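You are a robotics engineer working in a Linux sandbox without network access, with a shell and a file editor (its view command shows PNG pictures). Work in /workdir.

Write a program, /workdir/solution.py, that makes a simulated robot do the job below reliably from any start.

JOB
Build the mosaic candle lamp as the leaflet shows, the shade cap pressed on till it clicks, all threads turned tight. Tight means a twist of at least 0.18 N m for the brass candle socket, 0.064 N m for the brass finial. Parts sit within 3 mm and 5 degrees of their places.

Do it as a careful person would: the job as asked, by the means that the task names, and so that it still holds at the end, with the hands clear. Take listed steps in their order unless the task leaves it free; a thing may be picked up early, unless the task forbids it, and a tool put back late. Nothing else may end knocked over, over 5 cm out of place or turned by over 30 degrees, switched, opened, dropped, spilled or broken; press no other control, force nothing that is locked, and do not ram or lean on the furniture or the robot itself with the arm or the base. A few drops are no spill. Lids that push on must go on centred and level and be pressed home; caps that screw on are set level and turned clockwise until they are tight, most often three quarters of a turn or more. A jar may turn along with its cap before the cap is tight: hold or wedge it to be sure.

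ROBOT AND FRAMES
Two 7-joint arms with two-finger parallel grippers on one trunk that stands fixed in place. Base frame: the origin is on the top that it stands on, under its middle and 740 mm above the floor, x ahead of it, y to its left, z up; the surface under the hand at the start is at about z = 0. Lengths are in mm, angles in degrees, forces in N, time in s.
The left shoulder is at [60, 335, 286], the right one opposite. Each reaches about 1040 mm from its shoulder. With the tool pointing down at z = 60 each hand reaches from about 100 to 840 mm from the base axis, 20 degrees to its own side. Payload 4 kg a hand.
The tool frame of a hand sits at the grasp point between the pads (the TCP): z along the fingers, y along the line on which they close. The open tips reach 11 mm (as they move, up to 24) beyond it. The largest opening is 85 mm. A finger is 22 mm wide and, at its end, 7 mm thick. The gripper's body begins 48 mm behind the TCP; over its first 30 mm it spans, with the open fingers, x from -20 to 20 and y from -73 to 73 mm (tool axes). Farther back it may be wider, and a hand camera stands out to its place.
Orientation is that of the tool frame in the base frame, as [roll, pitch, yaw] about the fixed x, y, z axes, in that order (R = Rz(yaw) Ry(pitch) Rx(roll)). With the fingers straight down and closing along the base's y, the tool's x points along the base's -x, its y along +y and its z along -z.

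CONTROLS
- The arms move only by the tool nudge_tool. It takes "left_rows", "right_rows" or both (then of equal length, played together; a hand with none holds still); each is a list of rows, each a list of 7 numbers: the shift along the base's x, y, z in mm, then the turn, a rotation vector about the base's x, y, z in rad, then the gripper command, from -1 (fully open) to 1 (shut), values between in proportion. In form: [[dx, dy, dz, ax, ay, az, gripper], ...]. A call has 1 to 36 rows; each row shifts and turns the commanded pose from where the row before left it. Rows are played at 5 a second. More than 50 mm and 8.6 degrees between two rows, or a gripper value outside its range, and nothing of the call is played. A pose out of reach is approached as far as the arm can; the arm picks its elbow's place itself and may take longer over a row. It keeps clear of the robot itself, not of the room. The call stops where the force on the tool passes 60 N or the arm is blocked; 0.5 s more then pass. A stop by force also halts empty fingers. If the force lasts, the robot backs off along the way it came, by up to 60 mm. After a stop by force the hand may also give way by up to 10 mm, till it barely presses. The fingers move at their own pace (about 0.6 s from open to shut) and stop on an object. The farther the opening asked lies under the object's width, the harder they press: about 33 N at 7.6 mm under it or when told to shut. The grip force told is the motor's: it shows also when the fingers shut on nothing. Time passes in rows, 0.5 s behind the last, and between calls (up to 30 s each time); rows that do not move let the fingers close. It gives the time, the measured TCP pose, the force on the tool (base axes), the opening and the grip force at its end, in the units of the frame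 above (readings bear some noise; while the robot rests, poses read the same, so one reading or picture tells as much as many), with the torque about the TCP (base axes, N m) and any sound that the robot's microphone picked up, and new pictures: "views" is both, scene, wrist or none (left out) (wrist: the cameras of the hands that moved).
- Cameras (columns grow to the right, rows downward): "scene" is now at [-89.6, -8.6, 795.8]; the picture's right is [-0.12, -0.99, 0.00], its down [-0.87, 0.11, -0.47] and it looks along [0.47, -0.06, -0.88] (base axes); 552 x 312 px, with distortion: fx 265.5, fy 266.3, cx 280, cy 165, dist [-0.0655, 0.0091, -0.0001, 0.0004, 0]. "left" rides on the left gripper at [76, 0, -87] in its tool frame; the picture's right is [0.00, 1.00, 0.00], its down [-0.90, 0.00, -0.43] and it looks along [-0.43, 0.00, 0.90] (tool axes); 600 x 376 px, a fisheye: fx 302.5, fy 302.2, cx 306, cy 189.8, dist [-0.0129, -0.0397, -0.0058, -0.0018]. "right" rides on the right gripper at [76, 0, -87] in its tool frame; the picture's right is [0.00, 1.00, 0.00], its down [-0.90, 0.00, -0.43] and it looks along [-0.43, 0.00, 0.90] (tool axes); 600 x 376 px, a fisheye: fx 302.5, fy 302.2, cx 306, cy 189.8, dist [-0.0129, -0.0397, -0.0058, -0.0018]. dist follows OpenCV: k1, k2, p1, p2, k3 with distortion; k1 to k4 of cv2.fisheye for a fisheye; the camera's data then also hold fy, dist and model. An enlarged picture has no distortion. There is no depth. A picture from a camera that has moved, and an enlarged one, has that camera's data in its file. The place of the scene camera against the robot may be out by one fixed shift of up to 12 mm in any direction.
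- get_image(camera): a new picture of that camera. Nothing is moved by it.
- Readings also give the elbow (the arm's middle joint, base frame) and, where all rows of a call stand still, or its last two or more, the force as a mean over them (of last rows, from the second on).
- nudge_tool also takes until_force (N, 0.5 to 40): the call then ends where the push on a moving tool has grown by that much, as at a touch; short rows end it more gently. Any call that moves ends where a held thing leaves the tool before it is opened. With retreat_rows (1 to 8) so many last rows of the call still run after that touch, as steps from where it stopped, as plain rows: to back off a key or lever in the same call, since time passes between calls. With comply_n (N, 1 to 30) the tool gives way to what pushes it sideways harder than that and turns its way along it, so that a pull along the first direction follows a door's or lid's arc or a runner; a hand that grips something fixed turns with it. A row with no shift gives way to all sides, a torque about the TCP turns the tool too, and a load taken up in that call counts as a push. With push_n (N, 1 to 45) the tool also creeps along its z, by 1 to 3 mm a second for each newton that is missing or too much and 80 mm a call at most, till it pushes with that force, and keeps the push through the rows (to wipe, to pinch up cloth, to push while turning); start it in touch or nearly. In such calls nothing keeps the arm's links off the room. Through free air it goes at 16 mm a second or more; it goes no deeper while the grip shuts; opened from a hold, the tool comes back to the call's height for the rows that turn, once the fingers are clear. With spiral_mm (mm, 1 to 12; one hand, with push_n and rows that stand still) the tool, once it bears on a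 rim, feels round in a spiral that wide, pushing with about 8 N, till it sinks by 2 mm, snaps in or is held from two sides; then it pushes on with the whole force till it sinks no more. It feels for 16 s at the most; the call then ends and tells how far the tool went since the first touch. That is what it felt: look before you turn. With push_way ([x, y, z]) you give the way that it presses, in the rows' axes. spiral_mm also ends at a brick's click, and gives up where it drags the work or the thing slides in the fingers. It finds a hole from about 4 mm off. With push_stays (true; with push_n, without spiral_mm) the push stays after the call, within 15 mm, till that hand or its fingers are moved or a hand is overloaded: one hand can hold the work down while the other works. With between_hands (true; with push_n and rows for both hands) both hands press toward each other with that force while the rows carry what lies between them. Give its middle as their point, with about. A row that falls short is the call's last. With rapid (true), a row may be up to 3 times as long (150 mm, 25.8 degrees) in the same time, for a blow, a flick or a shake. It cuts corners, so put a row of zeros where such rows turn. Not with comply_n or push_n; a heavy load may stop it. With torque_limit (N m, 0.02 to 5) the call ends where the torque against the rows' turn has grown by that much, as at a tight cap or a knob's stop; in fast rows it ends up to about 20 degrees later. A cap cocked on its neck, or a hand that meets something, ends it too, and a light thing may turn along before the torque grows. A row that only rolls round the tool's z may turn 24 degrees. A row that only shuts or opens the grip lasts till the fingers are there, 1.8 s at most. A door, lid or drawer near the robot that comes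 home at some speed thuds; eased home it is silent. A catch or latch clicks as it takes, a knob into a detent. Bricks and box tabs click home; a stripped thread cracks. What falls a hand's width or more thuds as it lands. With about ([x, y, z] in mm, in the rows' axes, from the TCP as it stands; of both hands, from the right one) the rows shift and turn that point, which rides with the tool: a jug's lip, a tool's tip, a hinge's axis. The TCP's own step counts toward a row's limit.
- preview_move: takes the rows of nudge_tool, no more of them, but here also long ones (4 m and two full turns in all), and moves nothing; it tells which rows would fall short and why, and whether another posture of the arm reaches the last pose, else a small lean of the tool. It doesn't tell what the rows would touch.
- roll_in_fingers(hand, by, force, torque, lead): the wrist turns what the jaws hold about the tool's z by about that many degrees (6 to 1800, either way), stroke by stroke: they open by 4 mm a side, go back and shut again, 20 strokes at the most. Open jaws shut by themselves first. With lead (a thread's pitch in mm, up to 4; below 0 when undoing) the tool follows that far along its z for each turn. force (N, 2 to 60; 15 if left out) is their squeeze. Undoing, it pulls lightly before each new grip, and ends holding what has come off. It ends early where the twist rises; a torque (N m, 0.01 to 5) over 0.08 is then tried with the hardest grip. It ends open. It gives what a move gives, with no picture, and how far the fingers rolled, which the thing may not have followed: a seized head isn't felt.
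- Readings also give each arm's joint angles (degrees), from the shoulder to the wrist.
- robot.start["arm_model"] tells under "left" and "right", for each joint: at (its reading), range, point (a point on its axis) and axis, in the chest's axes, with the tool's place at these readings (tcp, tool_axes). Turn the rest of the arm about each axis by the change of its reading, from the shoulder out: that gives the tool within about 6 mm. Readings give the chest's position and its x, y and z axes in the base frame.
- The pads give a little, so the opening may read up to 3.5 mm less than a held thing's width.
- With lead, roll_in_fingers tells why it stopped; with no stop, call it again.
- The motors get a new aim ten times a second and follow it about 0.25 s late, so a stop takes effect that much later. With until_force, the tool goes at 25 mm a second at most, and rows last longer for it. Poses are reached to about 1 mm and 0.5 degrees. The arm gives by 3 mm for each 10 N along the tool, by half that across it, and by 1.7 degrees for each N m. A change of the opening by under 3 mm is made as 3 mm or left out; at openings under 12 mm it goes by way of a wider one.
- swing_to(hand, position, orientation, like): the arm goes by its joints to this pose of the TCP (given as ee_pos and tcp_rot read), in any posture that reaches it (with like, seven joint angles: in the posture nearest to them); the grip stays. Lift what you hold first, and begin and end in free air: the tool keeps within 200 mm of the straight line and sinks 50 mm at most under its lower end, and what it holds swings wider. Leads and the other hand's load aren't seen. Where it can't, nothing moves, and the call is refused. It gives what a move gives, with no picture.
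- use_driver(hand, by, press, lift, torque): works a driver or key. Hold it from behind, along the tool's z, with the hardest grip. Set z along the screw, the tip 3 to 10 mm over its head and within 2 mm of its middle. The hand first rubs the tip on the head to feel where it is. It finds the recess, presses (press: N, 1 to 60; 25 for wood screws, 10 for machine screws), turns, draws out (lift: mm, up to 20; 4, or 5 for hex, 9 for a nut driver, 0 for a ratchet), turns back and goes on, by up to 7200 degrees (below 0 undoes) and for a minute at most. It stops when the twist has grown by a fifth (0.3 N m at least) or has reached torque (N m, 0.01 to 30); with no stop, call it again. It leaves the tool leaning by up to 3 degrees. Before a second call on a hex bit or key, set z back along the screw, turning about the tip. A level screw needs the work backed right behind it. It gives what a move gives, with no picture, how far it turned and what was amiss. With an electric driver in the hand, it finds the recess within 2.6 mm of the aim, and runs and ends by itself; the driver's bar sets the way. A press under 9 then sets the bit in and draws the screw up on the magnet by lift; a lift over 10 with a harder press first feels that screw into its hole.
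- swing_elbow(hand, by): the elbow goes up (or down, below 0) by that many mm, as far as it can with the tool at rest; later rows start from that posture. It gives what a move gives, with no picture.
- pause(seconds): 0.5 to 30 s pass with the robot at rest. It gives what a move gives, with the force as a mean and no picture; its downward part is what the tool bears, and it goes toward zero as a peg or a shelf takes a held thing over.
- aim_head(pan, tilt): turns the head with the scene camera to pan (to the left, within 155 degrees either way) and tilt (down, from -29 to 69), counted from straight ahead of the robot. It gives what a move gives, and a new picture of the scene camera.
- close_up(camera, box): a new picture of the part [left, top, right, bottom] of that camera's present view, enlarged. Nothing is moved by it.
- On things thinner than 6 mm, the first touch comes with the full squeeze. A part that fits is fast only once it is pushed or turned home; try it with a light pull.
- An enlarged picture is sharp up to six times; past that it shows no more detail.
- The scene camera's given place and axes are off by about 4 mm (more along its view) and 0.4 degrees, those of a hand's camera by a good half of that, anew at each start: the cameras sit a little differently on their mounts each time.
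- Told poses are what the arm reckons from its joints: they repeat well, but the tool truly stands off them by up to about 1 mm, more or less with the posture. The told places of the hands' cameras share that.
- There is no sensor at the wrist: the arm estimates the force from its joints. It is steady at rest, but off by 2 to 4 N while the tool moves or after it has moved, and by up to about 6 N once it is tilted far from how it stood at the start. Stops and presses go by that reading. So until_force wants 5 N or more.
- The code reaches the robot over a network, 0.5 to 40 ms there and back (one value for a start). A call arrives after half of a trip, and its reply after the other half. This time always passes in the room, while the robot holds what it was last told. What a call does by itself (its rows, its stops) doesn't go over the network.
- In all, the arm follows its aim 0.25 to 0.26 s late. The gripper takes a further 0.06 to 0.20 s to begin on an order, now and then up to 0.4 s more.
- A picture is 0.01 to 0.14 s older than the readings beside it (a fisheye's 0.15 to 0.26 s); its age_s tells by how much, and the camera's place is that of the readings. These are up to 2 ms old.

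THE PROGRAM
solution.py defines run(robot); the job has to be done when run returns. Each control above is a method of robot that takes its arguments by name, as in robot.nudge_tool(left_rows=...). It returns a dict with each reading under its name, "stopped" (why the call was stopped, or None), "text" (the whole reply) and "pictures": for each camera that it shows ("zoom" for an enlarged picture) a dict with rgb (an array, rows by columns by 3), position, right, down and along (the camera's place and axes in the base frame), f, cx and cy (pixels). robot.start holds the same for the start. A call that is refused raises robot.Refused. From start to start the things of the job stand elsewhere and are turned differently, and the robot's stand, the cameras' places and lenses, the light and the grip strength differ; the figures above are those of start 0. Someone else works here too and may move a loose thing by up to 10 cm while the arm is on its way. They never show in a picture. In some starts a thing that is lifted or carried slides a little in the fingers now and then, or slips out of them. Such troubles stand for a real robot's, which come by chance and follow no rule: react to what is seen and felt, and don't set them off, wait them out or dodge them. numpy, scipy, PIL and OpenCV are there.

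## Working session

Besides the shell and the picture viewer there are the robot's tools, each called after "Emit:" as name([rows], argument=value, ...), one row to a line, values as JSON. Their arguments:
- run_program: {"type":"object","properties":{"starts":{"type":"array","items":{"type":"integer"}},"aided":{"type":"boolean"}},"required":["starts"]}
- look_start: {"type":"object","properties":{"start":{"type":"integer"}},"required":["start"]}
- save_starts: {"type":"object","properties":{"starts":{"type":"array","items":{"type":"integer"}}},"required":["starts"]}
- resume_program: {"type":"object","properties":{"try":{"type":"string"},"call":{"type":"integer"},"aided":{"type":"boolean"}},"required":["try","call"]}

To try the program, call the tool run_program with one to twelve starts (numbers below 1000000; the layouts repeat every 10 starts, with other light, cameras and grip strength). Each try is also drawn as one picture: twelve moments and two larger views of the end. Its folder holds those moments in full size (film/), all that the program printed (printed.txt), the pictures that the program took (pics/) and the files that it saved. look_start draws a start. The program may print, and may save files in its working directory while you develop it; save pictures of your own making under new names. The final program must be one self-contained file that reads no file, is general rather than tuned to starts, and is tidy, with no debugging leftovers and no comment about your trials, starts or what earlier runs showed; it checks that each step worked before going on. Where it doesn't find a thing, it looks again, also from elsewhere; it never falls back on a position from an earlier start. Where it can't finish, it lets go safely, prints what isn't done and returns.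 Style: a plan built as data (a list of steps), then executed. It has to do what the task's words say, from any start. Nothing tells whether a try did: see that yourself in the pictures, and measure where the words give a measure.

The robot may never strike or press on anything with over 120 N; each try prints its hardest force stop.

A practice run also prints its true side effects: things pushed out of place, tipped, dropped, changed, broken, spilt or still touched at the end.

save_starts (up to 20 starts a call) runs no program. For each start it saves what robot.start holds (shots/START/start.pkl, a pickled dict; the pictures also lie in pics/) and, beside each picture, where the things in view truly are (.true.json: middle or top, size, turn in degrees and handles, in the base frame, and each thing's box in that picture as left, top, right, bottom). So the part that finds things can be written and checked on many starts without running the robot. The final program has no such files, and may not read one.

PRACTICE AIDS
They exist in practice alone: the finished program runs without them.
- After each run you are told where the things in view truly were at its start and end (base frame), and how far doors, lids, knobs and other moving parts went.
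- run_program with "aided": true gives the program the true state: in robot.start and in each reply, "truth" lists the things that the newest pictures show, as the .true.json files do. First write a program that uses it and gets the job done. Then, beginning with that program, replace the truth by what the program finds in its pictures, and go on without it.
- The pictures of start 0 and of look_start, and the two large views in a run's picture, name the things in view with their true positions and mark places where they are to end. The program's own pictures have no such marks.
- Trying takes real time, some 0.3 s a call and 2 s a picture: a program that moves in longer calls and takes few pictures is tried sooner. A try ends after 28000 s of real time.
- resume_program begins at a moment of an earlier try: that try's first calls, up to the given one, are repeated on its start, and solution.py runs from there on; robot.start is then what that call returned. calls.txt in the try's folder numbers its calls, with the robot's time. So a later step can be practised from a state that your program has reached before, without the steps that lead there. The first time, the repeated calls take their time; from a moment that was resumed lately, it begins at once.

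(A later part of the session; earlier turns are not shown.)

```bash
cd /workdir && sed -n 439,660p runs/022_start0/trace.txt | grep -v " pic" | sed 's/ q \[[^]]*\]//' | sed 's/<carry.*$//; s/<put_on//' | cut -c1-170
```

```text
=== STEP set the cap on the shade after call 295
  #296 468.6 r 11 [608.3, -389.9, 131.2] [-180, 0, 10] F [-1.9, -0.2, 0.5] Tz 0.11 w 84.8 0 travel<look_at<locate<fetch  
  #297 469.6 r 2 [608.5, -387.9, 134.6] [180, 0, 9] F [-2.0, -0.4, 0.4] Tz 0.06 w 84.8 0 travel<look_at<locate<fetch  
   > recognise upright of 2 at [ 608.5 -388. ]: shade cap 0.80 [ 611.1 -389.    -0. ] err [-0.9 -0.   0.3] tilt 0.0/0
   > recognise fallen of 1 at [ 608.5 -388. ]: shade cap 0.80 [ 611.1 -389.    -0. ] err [-0.9 -0.   0.3] tilt 0.0/0
  #301 473.1 r 3 [611.2, -388.2, 65.3] [180, 0, 9] F [-1.8, 0.4, 0.3] Tz 0.14 w 72.0 0 travel<take<fetch  
  #302 475.4 r 9 [611.6, -388.4, 26.3] [180, 0, 9] F [-0.7, 0.4, 1.7] Tz 0.18 w 72.0 0 approach<take<fetch  
  #303 477.0 r 1 [611.7, -388.6, 26.5] [180, 0, 9] F [-0.8, 0.6, 1.8] Tz 0.15 w 52.0 32 grip<close_on<take<fetch  
   > fit_near shade cap mark 0.72 [ 610.8 -388.2    0. ] err [-1.2 -0.2  0.3] tilt 0.0/0
   > fit_near shade cap mark 0.73 [ 610.9 -388.2    0.1] err [-1.2 -0.2  0.4] tilt 0.4/0
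  #306 479.8 r 11 [582.5, -349.7, 51.6] [180, 0, 20] F [-1.1, 0.9, 0.5] Tz 0.17 w 0.0 13 travel
## While trying to set the cap on the shade: the shade cap slipped out of the fingers.
  #307 480.8 r 1 [582.6, -349.7, 51.7] [180, 0, 20] F [-1.1, 1.1, 0.5] Tz 0.16 w 13.9 0 grip<empty_hands
  #308 482.4 r 5 [581.8, -350.0, 180.6] [180, 0, 13] F [-0.9, 0.0, 0.7] Tz 0.0 w 84.8 0 travel<search<locate<fetch  
CHANGE brass shade cap [612.0, -388.0, 18.0] -> [610.0, -368.0, 18.0] tilt 0
   > recognise upright of 2 at [ 609.9 -366.1]: shade cap 0.80 [ 608.8 -367.7   -0. ] err [-1.2  0.3  0.3] tilt 0.0/0
  #312 484.8 r 3 [608.6, -367.5, 132.8] [180, 0, 12] F [-1.7, 0.9, 2.0] Tz -0.02 w 84.8 0 travel<look_at<locate<fetch  
   > recognise upright of 2 at [ 608.8 -367.7]: shade cap 0.80 [ 608.9 -367.8   -0. ] err [-1.1  0.2  0.3] tilt 0.0/0
   > recognise fallen of 1 at [ 608.8 -367.7]: shade cap 0.80 [ 608.9 -367.8   -0. ] err [-1.1  0.2  0.3] tilt 0.0/0
  #316 488.2 r 3 [609.1, -367.6, 64.7] [180, 0, 12] F [-1.3, -0.3, 0.5] Tz 0.15 w 72.0 0 travel<take<fetch  
  #317 490.5 r 9 [608.8, -367.6, 24.4] [180, 0, 12] F [-1.7, -0.1, 1.2] Tz 0.03 w 72.0 0 approach<take<fetch  
  #318 492.1 r 1 [608.9, -367.7, 24.6] [180, 0, 12] F [-1.6, -0.2, 1.3] Tz 0.04 w 52.4 32 grip<close_on<take<fetch  
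   > fit_near shade cap mark 0.70 [ 608.  -367.1    0. ] err [-2.  -0.1  0.3] tilt 0.0/0
   > fit_near shade cap mark 0.73 [ 608.3 -367.     0.4] err [-1.8  0.   0.7] tilt 0.4/0
  #321 496.0 r 10 [525.9, -259.9, 49.6] [-180, 0, 42] F [0.3, -1.1, 0.1] Tz 0.1 w 52.4 32 travel
  #322 501.4 r 24 [433.6, -142.3, 277.8] [-180, 0, 42] F [-0.1, 0.5, 1.2] Tz 0.05 w 52.4 33 travel
CHANGE brass shade cap [610.0, -367.0, 18.0] -> [434.0, -141.0, 272.0] tilt 0
   > fit_near foot mark 0.96 [ 433.4 -140.6    0. ] err [-1.6  0.4  0. ] tilt 0.0/0
   > fit_near shade mark 0.67 [ 434.3 -139.4  126. ] err [-1.7  0.6 -0. ] tilt 0.0/0
   > fit_near shade cap mark 0.77 [ 432.8 -140.8  253.8] err [-1.2  0.1  0.1] tilt 0.3/0
   > sight_load [ 432.6 -141.1  253.4] hold [ 0.1 -1.6 24.6] err [-1.4 -0.1 -0.3] tilt 0.2/0
  #327 504.5 r 2 [435.7, -140.3, 273.6] [-180, 0, 42] F [-0.6, 0.3, 0.4] Tz 0.01 w 52.4 32 line_up<lower_onto_lamp
  #328 505.4 r 2 [435.7, -140.3, 273.7] [-180, 0, 42] F [-0.5, 0.2, 0.5] Tz 0.0 w 52.4 32 line_up<lower_onto_lamp
  #329 506.3 r 2 [434.8, -140.2, 273.6] [-180, 0, 42] F [-0.1, 0.7, 0.1] Tz -0.05 w 52.4 32 line_up<lower_onto_lamp
  #330 508.4 r 8 [435.1, -141.0, 259.9] [-180, 0, 42] F [-1.9, 0.8, 0.3] Tz 0.08 w 52.4 32 approach<sink<lower_onto_lamp  
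CHANGE brass shade cap [434.0, -141.0, 272.0] -> [436.0, -140.0, 254.0] tilt 0
   > fit_near shade cap mark 0.73 [ 434.3 -139.7  236. ] err [-1.7  0.3  0.3] tilt 0.1/0
   > sight_load [ 434.1 -139.9  235.6] hold [ 0.1 -1.4 24.5] err [-1.8  0.1 -0.1] tilt 0.4/0
  #333 510.6 r 1 [435.1, -141.0, 260.1] [-180, 0, 42] F [-2.0, 0.8, 0.8] Tz 0.09 w 68.4 0 grip<let_go
  #334 511.5 r 2 [434.6, -141.1, 285.4] [180, 0, 42] F [-3.0, -0.5, 0.2] Tz 0.0 w 68.4 0 travel<inspect  
  #335 512.7 r 3 [474.6, -104.1, 304.3] [180, 0, 42] F [-0.7, 0.0, 2.0] Tz 0.08 w 85.2 0 travel<inspect  
CHANGE brass shade cap [436.0, -140.0, 254.0] -> [436.0, -140.0, 252.0] tilt 0
   > fit_near foot mark 0.92 [ 433.5 -140.8    0. ] err [-1.5  0.2  0. ] tilt 0.0/0
   > fit_near shade mark 0.65 [ 434.9 -139.4  126. ] err [-1.1  0.6 -0. ] tilt 0.0/0
   > fit_near shade cap mark 0.75 [ 434.7 -139.9  234.4] err [-1.4 -0.1  0.7] tilt 0.6/0
   > inspect shade cap 1.4
=== TRUE brass shade cap [436.0, -140.0, 252.0] [234.0, 270.0] tilt 0 yaw -46.0 foot [435.0, -141.0, 68.0] 101.0
=== STEP press the cap until it clicks after call 339
  #340 516.2 r 3 [434.8, -141.2, 304.9] [180, 0, 42] F [-1.4, 1.9, 1.0] Tz -0.03 w 13.9 0 travel<press_home
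  #341 517.1 r 2 [434.4, -140.8, 287.0] [180, 0, 42] F [-1.6, 0.9, 0.6] Tz -0.05 w 13.9 0 press_home
  #342 521.2 r 18 [435.3, -140.7, 283.3] [180, 0, 42] F [-4.7, -1.6, 24.8] Tz -0.05 w 14.4 1 press_home
  #343 522.2 r 2 [433.3, -140.3, 292.1] [-180, 1, 42] F [-1.5, -0.4, -0.2] Tz 0.03 w 13.9 0 press_home
  #344 523.1 r 2 [434.7, -140.7, 305.7] [-180, 0, 42] F [-1.3, 1.2, 0.2] Tz -0.01 w 13.9 0 press_home
  #345 524.2 r 3 [475.0, -103.5, 305.5] [180, 0, 42] F [-2.4, -0.5, 1.4] Tz 0.11 w 85.2 0 travel<inspect<press_home  
   > fit_near foot mark 0.93 [ 433.5 -140.9    0. ] err [-1.5  0.1  0. ] tilt 0.0/0
   > fit_near shade mark 0.67 [ 434.9 -139.3  126. ] err [-1.1  0.7 -0. ] tilt 0.0/0
   > fit_near shade cap mark 0.73 [ 434.4 -139.8  233.3] err [-1.7  0.2  0.6] tilt 0.5/0
   > inspect shade cap 0.3
=== TRUE brass shade cap [436.0, -140.0, 251.0] [233.0, 269.0] tilt 0 yaw -46.0 foot [435.0, -141.0, 68.0] 101.0
=== STEP start the finial on the cap after call 349
  #350 529.5 r 11 [338.5, -53.6, 128.8] [180, 20, 86] F [-0.9, -0.6, 2.2] Tz 0.06 w 85.2 0 travel<look_at<locate<fetch  
   > recognise upright of 1 at [335.5 -94.5]: finial 0.95 [337.3 -93.3   0. ] err [-0.7 -0.3  0.2] tilt 0.0/0
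   > recognise fallen of 1 at [335.5 -94.5]: finial 0.95 [337.3 -93.3   0. ] err [-0.7 -0.3  0.2] tilt 0.0/0
  #354 532.8 r 3 [339.0, -54.1, 199.5] [180, 20, 86] F [-2.1, 0.4, 0.2] Tz 0.17 w 85.2 0 travel<take<fetch  
  #355 535.3 r 10 [337.5, -93.9, 74.6] [-180, 0, 116] F [-1.2, 1.4, 0.8] Tz 0.05 w 43.9 0 travel<take<fetch  
  #356 537.6 r 9 [338.1, -93.7, 34.2] [-180, 0, 116] F [-0.9, 0.6, 2.4] Tz 0.15 w 43.9 0 approach<take<fetch  
  #357 539.3 r 1 [338.2, -93.7, 34.2] [-180, 0, 116] F [-0.9, 0.5, 2.5] Tz 0.12 w 24.8 32 grip<close_on<take<fetch  
   > fit_near finial mark 0.66 [336.8 -93.7   0. ] err [-1.2  0.3  0.2] tilt 0.0/0
   > fit_near finial mark 0.67 [336.6 -93.2   0.6] err [-1.3  0.7  0.7] tilt 0.2/0
  #360 546.8 r 28 [434.3, -141.8, 313.4] [180, 0, 43] F [-1.2, 0.8, 0.3] Tz -0.04 w 24.8 33 travel
CHANGE brass finial [338.0, -94.0, 20.0] -> [434.0, -142.0, 299.0] tilt 0
   > fit_near foot mark 0.96 [ 433.7 -140.7    0. ] err [-1.3  0.3  0. ] tilt 0.0/0
   > fit_near shade cap mark 0.75 [ 434.2 -139.8  233. ] err [-1.8  0.2  0.3] tilt 0.0/0
   > fit_near finial mark 0.67 [ 433.5 -141.3  280.9] err [-0.5  0.9  2. ] tilt 0.4/0
   > sight_load [ 433.2 -141.6  280.3] hold [-0.7 -0.9 33.3] err [-0.8  0.6  1.5] tilt 0.6/0
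  #365 549.6 r 2 [434.6, -139.9, 307.1] [180, 0, 43] F [-0.9, 0.9, 0.2] Tz 0.05 w 24.8 32 line_up<lower_onto_lamp
  #366 550.6 r 2 [435.7, -140.2, 306.9] [180, 0, 43] F [-1.0, 1.2, 0.0] Tz 0.06 w 24.8 32 line_up<lower_onto_lamp
  #367 551.5 r 2 [435.8, -139.3, 307.8] [180, 0, 43] F [-0.8, 1.7, 0.0] Tz 0.03 w 24.8 33 line_up<lower_onto_lamp
  #368 553.5 r 7 [435.5, -139.7, 300.2] [180, 0, 43] F [-0.6, 1.0, 1.8] Tz 0.05 w 24.8 32 approach<sink<lower_onto_lamp row 7 : the force on the tool changed by as much a
  #369 555.1 r 5 [435.7, -138.9, 300.3] [180, 0, 43] F [-1.2, -0.5, 8.0] Tz 0.11 w 24.8 32 approach<sink<lower_onto_lamp  
  #370 555.8 r 1 [435.7, -138.8, 300.3] [180, 0, 43] F [-1.1, -0.5, 7.9] Tz 0.12 w 24.8 33 approach<sink<lower_onto_lamp  
CHANGE brass finial [434.0, -142.0, 299.0] -> [436.0, -139.0, 286.0] tilt 0
   > fit_near finial mark 0.71 [ 434.4 -138.6  266.4] err [-1.7  0.5  0.5] tilt 0.5/0
   > sight_load [ 434.  -139.   265.8] hold [-1.3 -1.2 34.5] err [-2.   0.2 -0.1] tilt 0.6/0
  #373 560.2 r 13 [435.6, -139.0, 299.8] [-180, 0, -112] F [-2.6, -2.1, 7.2] Tz 0.05 w 24.8 32 roll<stroke
  #374 561.7 r 1 [435.8, -139.2, 299.8] [-180, 0, -112] F [-1.5, -0.4, 1.4] Tz 0.05 w 38.4 0 grip<stroke
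   > stroke 155 False
  #375 562.9 r 3 [434.5, -138.9, 346.9] [-180, 0, -112] F [-1.3, -0.9, 1.0] Tz 0.03 w 38.4 0 travel<inspect  
  #376 567.8 r 22 [474.8, -102.9, 335.1] [180, 0, 42] F [-1.0, 0.7, 0.5] Tz 0.03 w 85.2 0 travel<inspect  
   > fit_near foot mark 0.93 [ 433.3 -141.     0. ] err [-1.7 -0.   0. ] tilt 0.0/0
   > fit_near shade cap mark 0.76 [ 434.  -139.5  233. ] err [-2.  -0.5  0.3] tilt 0.0/0
   > fit_near finial mark 0.62 [ 434.1 -139.5  266.5] err [-1.9 -0.5  0.7] tilt 0.3/0
   > inspect finial 6.5
=== TRUE brass finial [436.0, -139.0, 285.0] [266.0, 305.0] tilt 0 yaw 116.0 foot [435.0, -141.0, 68.0] 101.0
=== STEP turn the finial tight after call 380
  #381 578.0 l 0 [449.6, 250.6, 339.7] [-2, 90, -92] F [-0.2, 2.6, 1.5] Tz 0.02 w 85.2 0 swing<steady<tighten
  #382 580.3 l 9 [433.2, -40.7, 241.5] [-100, 90, 170] F [1.0, 4.7, 0.7] Tz -0.2 w 85.2 0 steady<tighten
  #383 585.1 l 21 [434.2, -140.6, 241.4] [100, 90, 10] F [1.8, 5.5, -1.1] Tz -0.33 w 85.2 0 approach<steady<tighten
  #384 586.7 l 1 [434.4, -140.4, 241.5] [177, 90, 85] F [2.1, 5.0, -0.9] Tz -0.33 w 52.0 32 grip<close_on<steady<tighten
  #385 587.6 r 2 [474.7, -102.8, 335.1] [180, 0, 42] F [-1.1, 0.6, 0.6] Tz 0.04 w 85.2 0 travel<inspect<tighten  
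CHANGE brass finial [436.0, -139.0, 285.0] -> [434.0, -140.0, 285.0] tilt 0
   > fit_near foot mark 0.72 [ 433.3 -141.     0. ] err [-1.7  0.   0. ] tilt 0.0/0
   > fit_near shade cap mark 0.64 [ 432.9 -140.1  233. ] err [-2.1 -0.1  0.3] tilt 0.0/0
   > fit_near finial mark 0.63 [ 433.1 -140.1  266.8] err [-1.  -0.1  0.9] tilt 0.2/0
   > inspect finial 6.8
  #390 594.8 r 21 [435.2, -139.2, 347.2] [-180, 0, -162] F [-2.5, 0.5, 0.9] Tz 0.06 w 37.9 0 travel<stroke<tighten  
  #391 595.7 r 2 [432.7, -139.6, 345.5] [-180, 0, -162] F [-1.9, 0.7, 0.9] Tz 0.1 w 37.9 0 travel<stroke<tighten  
  #392 598.3 r 10 [432.5, -140.3, 300.5] [-180, 0, -162] F [-1.2, 0.4, 1.0] Tz 0.14 w 37.9 0 approach<stroke<tighten  
  #393 599.2 r 1 [432.6, -140.6, 300.8] [-180, 0, -162] F [-0.7, -0.7, 1.7] Tz 0.14 w 24.8 32 grip<close_on<stroke<tighten  
  #394 604.9 r 26 [433.2, -140.8, 300.1] [-180, 0, -113] F [0.6, -0.9, 2.1] Tz -0.12 w 24.4 32 roll<stroke<tighten
  #395 606.1 r 1 [433.2, -139.7, 299.7] [180, 0, -112] F [-1.4, 0.6, 1.8] Tz -0.09 w 37.9 0 grip<stroke<tighten
   > stroke 310 False
  #396 611.8 r 26 [432.3, -139.7, 300.9] [180, 0, -162] F [-2.0, 0.0, 1.7] Tz -0.01 w 37.9 0 roll<stroke<tighten
  #397 612.7 r 2 [432.4, -139.7, 301.6] [180, 0, -162] F [-1.7, 0.0, 1.7] Tz 0.0 w 37.9 0 approach<stroke<tighten  
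  #398 613.9 r 1 [432.5, -140.0, 301.9] [-180, 0, -162] F [-1.0, -1.3, 2.3] Tz 0.0 w 24.4 32 grip<close_on<stroke<tighten  
  #399 620.4 r 26 [433.5, -140.5, 301.4] [-180, 0, -113] F [-0.7, -1.2, 1.5] Tz 0.03 w 24.4 33 roll<stroke<tighten
  #400 621.5 r 1 [432.7, -139.8, 300.9] [-180, 0, -112] F [-2.6, 0.4, 1.0] Tz 0.14 w 38.4 0 grip<stroke<tighten
   > stroke 310 False
  #401 627.5 r 26 [432.5, -140.5, 301.6] [180, 0, -162] F [-0.8, 1.1, -0.9] Tz -0.13 w 38.4 0 roll<stroke<tighten
  #402 628.4 r 2 [432.7, -140.0, 302.7] [180, 0, -162] F [-0.4, 1.4, -0.9] Tz -0.06 w 38.4 0 approach<stroke<tighten  
  #403 629.5 r 1 [432.9, -140.3, 303.1] [-180, 0, -162] F [0.3, 0.4, 0.2] Tz -0.13 w 24.8 32 grip<close_on<stroke<tighten  
  #404 630.7 r 26 [432.9, -139.9, 303.1] [-180, 0, 176] F [-1.4, 0.6, 1.3] Tz 0.02 w 24.8 32 roll<stroke<tighten
  #405 635.0 r 13 [433.1, -139.6, 303.0] [-180, 0, 152] F [-1.2, 0.8, 0.7] Tz 0.11 w 24.8 32 roll<stroke<tighten
  #406 640.1 r 23 [433.5, -140.4, 302.4] [-180, 0, -112] F [0.6, 0.4, 0.9] Tz 0.0 w 24.8 32 roll<stroke<tighten
  #407 641.3 r 1 [433.1, -139.7, 302.8] [-180, 0, -112] F [-0.9, 0.5, 0.8] Tz 0.15 w 38.4 0 grip<stroke<tighten
   > stroke 310 False
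  #408 647.0 r 26 [433.1, -139.6, 302.7] [-180, 0, -162] F [-2.4, 0.8, -0.8] Tz -0.02 w 38.4 0 roll<stroke<tighten
  #409 647.9 r 2 [433.2, -140.8, 298.9] [-180, 0, -162] F [-1.8, 0.7, -0.3] Tz 0.01 w 38.4 0 approach<stroke<tighten  
  #410 649.1 r 1 [433.3, -140.3, 299.2] [-180, 0, -162] F [-1.1, 0.3, -0.3] Tz 0.11 w 24.8 32 grip<close_on<stroke<tighten  
  #411 654.8 r 26 [433.6, -140.5, 298.2] [-180, 0, -113] F [-0.3, 1.1, 0.2] Tz 0.08 w 24.8 32 roll<stroke<tighten
  #412 655.9 r 1 [433.2, -140.0, 298.7] [-180, 0, -112] F [-1.1, 0.0, -0.2] Tz 0.02 w 38.4 0 grip<stroke<tighten
   > stroke 310 False
  #413 661.7 r 26 [432.7, -139.7, 298.9] [-180, 0, -162] F [-1.7, -0.5, 0.8] Tz 0.12 w 38.4 0 roll<stroke<tighten
  #414 662.6 r 2 [433.3, -140.5, 300.1] [-180, 0, -163] F [-1.7, -0.5, 0.2] Tz 0.06 w 38.4 0 approach<stroke<tighten  
  #415 663.7 r 1 [433.3, -140.4, 300.1] [-180, 0, -163] F [-1.8, -0.5, 0.4] Tz 0.07 w 24.8 32 grip<close_on<stroke<tighten  
  #416 669.5 r 26 [433.3, -140.7, 299.3] [-180, 0, -112] F [0.9, -0.4, 1.0] Tz 0.09 w 24.8 32 roll<stroke<tighten
  #417 670.4 r 1 [433.2, -140.0, 300.0] [180, 0, -112] F [-1.3, 0.5, 0.2] Tz -0.01 w 38.4 0 grip<stroke<tighten
   > stroke 310 False
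  #418 676.1 r 26 [433.3, -139.3, 299.4] [-180, 0, -162] F [-0.5, 0.2, 2.3] Tz 0.21 w 38.4 0 roll<stroke<tighten
  #419 677.0 r 2 [433.0, -140.5, 300.5] [-180, 0, -162] F [-0.1, 0.4, 2.0] Tz 0.18 w 38.4 0 approach<stroke<tighten  
  #420 678.2 r 1 [433.2, -140.2, 301.4] [-180, 0, -162] F [-0.1, 0.2, 2.0] Tz 0.13 w 24.4 33 grip<close_on<stroke<tighten  
  #421 683.9 r 26 [433.9, -140.8, 300.6] [-180, 0, -112] F [-0.5, -0.7, 0.4] Tz 0.02 w 24.4 32 roll<stroke<tighten
  #422 685.0 r 1 [433.6, -139.5, 300.4] [180, 0, -112] F [-2.0, 0.1, 0.1] Tz 0.02 w 38.4 0 grip<stroke<tighten
   > stroke 310 False
  #423 690.8 r 26 [433.1, -140.5, 300.9] [180, 0, -162] F [-1.1, 0.5, 1.0] Tz 0.02 w 38.4 0 roll<stroke<tighten
  #424 691.7 r 2 [433.1, -140.4, 301.9] [180, 0, -163] F [-1.1, 0.3, 1.2] Tz 0.04 w 38.4 0 approach<stroke<tighten  
  #425 692.8 r 1 [433.1, -140.4, 302.0] [180, 0, -163] F [-1.1, 0.3, 1.5] Tz 0.05 w 24.8 33 grip<close_on<stroke<tighten  
  #426 696.9 r 26 [433.1, -140.2, 301.6] [180, 0, 49] F [-0.6, -0.2, 1.4] Tz -0.12 w 24.8 32 roll<stroke<tighten
  #427 698.2 r 13 [433.1, -140.3, 301.6] [180, 0, 46] F [-1.0, -0.9, 1.4] Tz 0.01 w 24.8 32 roll<stroke<tighten
  #428 699.1 r 1 [433.1, -140.2, 301.6] [180, 0, 46] F [-0.8, -0.5, 1.4] Tz 0.04 w 38.4 0 grip<stroke<tighten
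   > stroke 152 True
  #429 700.7 r 3 [473.8, -104.0, 333.2] [-180, 0, 43] F [-1.3, 0.7, 0.3] Tz -0.18 w 84.8 0 travel<inspect<tighten  
CHANGE brass finial [434.0, -140.0, 285.0] -> [433.0, -140.0, 280.0] tilt 0
   > fit_near foot mark 0.74 [ 433.5 -141.     0. ] err [-1.5 -0.   0. ] tilt 0.0/0
   > fit_near shade cap mark 0.63 [ 432.4 -139.9  233. ] err [-1.6  0.1  0.3] tilt 0.0/0
   > fit_near finial mark 0.63 [ 432.4 -139.9  261.3] err [-0.7  0.2  1.4] tilt 0.4/0
   > inspect finial 1.3
  #434 704.1 l 1 [433.6, -140.4, 241.5] [-104, 90, 166] F [0.2, 5.2, 0.7] Tz -0.08 w 85.2 0 grip<withdraw_helper<tighten
  #435 708.3 l 18 [450.2, 249.7, 340.4] [88, 90, -2] F [3.1, 3.4, 1.8] Tz -0.58 w 85.2 0 withdraw_helper<tighten
=== TRUE brass finial [433.0, -140.0, 280.0] [260.0, 299.0] tilt 0 yaw -82.0 foot [435.0, -141.0, 68.0] 101.0
=== STEP check the lamp after call 435
  #436 709.2 r 2 [474.0, -103.8, 327.1] [-180, 0, 43] F [-1.7, -0.7, 0.6] Tz 0.01 w 84.8 0 travel<inspect<check_lamp  
CHANGE brass finial [433.0, -140.0, 280.0] -> [435.0, -140.0, 280.0] tilt 0
   > fit_near foot mark 0.93 [ 433.3 -141.     0. ] err [-1.7 -0.   0. ] tilt 0.0/0
   > fit_near shade mark 0.68 [ 433.3 -139.2  124.5] err [-1.6  0.7 -1.5] tilt 0.1/0
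   > inspect shade -1.5
  #440 712.1 r 2 [473.8, -103.9, 305.3] [-180, 0, 43] F [-2.0, -0.5, 1.8] Tz 0.03 w 84.8 0 travel<inspect<check_lamp  
   > fit_near foot mark 0.93 [ 433.5 -141.1    0. ] err [-1.5 -0.1  0. ] tilt 0.0/0
   > fit_near shade mark 0.63 [ 433.9 -139.5  126. ] err [-1.1  0.5 -0. ] tilt 0.0/0
   > fit_near shade cap mark 0.73 [ 433.5 -139.8  233.7] err [-1.5  0.2  1. ] tilt 0.1/0
   > inspect shade cap 0.7
  #445 715.4 r 2 [474.0, -103.9, 333.7] [-180, 0, 43] F [-2.4, -0.1, 1.4] Tz 0.0 w 84.8 0 travel<inspect<check_lamp  
   > fit_near foot mark 0.93 [ 433.5 -141.     0. ] err [-1.5  0.   0. ] tilt 0.0/0
   > fit_near shade cap mark 0.76 [ 433.1 -140.   233. ] err [-1.9  0.   0.3] tilt 0.0/0
   > fit_near finial mark 0.63 [ 433.2 -140.   260.9] err [-1.8 -0.   1.1] tilt 0.2/0
   > inspect finial 0.9
=== STEP take the hands clear after call 449
  #450 719.3 r 6 [577.0, -212.4, 419.5] [180, -20, 29] F [-1.3, 0.9, 0.1] Tz 0.05 w 84.8 0 travel<stand_clear
## The lamp is built.
{'nudge_tool': [248, 897.9], 'swing_to': [3, 16.3], 'cpu route': [69, 0.48], 'pause': [66, 80.7], 'get_image': [14, 19.4], 'close_up': [119, 187.2], 'cpu recognise': [50,
```

```bash
cd /workdir && ls runs; for d in runs/0*; do n=$(grep -c "roll_in" $d/calls.txt); [ "$n" != 0 ] && echo $d $n; done; cat dev/e11.py; sed -n 135,165p dev/truth_job.py
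```

```text
002_start1
003_start0
004_start0
005_start0
006_start0
007_start0
008_start0
009_start0
010_start0
011_start0
012_start0
013_start0
014_start0
015_start0
016_start0
018_start1
019_start2
019_start5
019_start7
019_start8
020_start110
020_start211
020_start3
020_start312
020_start4
020_start413
020_start514
020_start6
020_start615
020_start716
020_start817
020_start9
021_start0
022_start0
runs/002_start1
runs/009_start0 5
runs/010_start0 3
runs/011_start0 5
runs/012_start0 14
runs/014_start0 11
runs/015_start0 19
runs/016_start0 12
def run(robot):
    b=Bot(robot);b.g['right']=1-2*47/85
    F=np.array([443,-140.])
    def tr(*names):
        r=robot.get_image(camera='scene')
        return [(t['name'][-6:],t['yaw'],t['centre']) for t in r['truth'] if any(n in t['name'] for n in names)]
    N=('foot','socket','ring')
    print(tr(*N))
    b.go('right',[*F,163.5],tool(240))
    for f,tq in [(60,.3),(60,2),(60,2)]:
        b.r=robot.roll_in_fingers(hand='right',by=40,force=f,torque=tq)
        b.show('right','roll %g %g'%(f,tq))
        print(tr(*N))
    b.go('right',[*F,163.5],tool(180))
    R=tool(-90,50)
    tip=np.array([443,-140+43,12.5])
    p=tip-R[:,2]*22+[0,0,9]
    b.go('left',p+[0,120,140],R,g=.6)
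    b.go('left',p+[0,10,20],R)
    b.go('left',p+[0,0,6],R)
    b.go('left',p+[0,0,-15],R,step=2,until_force=8)
    b.rows('left',[[0]*6+[.6]]*4,'push',push_n=18,push_way=[0,0,-1],push_stays=True)
    print(tr(*N))
    b.shot('scene','s');b.zoom('scene',[443,-100,60],150,'z')
    for f,tq in [(60,.3),(60,.4),(60,2),(60,2)]:
        b.r=robot.roll_in_fingers(hand='right',by=40,force=f,torque=tq)
        b.show('right','roll %g %g'%(f,tq))
        print(tr(*N))
    b.grip('right',0)
    for i in range(20):
        b.rows('right',[[0,0,0,0,0,-np.radians(2),1],[0]*6+[1]],tag=None)
        print(b.r['right_ft_torque'][2],b.r['right_gripper_width'],b.r.get('heard'),end=' | ')
    print(tr(*N))
    b.save()
            s.zoom('jam:'+part.name,s.w.lamp(z+part.height/2)[:3,3],50);print('JAM')
            h.follow([h.aim]*3,push_n=8,spiral_mm=4)
            st=h.move(at_height(h.pose,tool[2,3]+goal-part.entry-10),pace=4,until_force=6)
        h.grip(part.width+16);s.check(part)
    def screw(s,part,pitch):
        h=s.right;tool=s.bring(part);axis=s.w.lamp()[:3,3]
        h.move(shifted(tool,-UP*17),pace=2,until_force=5);z=h.pose[2,3];print('DOWN',part.name,z-part.grasp)
        total=0
        for k in range(12):
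            mid=h.easy_heading(axis);h0=h.heading(h.pose);D=12 if part is SOCKET else 10
            n=int((h0-(mid-155))/D);a0=h.aim
            st=h.follow([shifted(turned(a0,spin(a0[:3,2],D*i),a0[:3,3]),-UP*pitch*D*i/360) for i in range(1,n+1)],torque_limit=.3)
            total+=h0-h.heading(h.pose);print('STROKE',k,round(total),st)
            h.grip(part.width+12)
            s.shot('screw:'+part.name) if k%3==0 else None
            s.zoom('screwz:'+part.name,s.w.lamp(part.seat+3+part.height/2)[:3,3],np.hypot(part.radius,part.height/2)+14) if k%3==0 else None
            print('  ',s.T[part]['foot_top_z'],s.T[part]['tilt'],s.T[part]['yaw'],'foot',s.T[FOOT]['yaw'],s.T[FOOT]['centre'])
            if True or total>6.6*360 or (st and total>5.8*360): break
            mid=h.easy_heading(axis)
            n=int((mid+155-h.heading(h.pose))/D);a0=h.aim
            h.follow([turned(a0,spin(a0[:3,2],-D*i),a0[:3,3]) for i in range(1,n+1)])
            zz=max(part.seat,z-part.grasp+1-pitch*total/360)+part.grasp
            goal=tool_pose([*s.w.lamp()[:2,3],zz],mid+155);h.move(goal)
            if part is FINIAL and k==1: s.hold()
            h.grip(0)
        if 0:
            l=s.left;l.grip(85);l.go(shifted(l.pose,[0,250,40]))
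        s.check(part)
    def hold(s):
        l=s.left;a=s.w.lamp(241)[:3,3]
        l.swing([450,250,320],-90,90,[-29,45,-6,110,-66,97,-24])grep: runs/002_start1/calls.txt: No such file or directory
```

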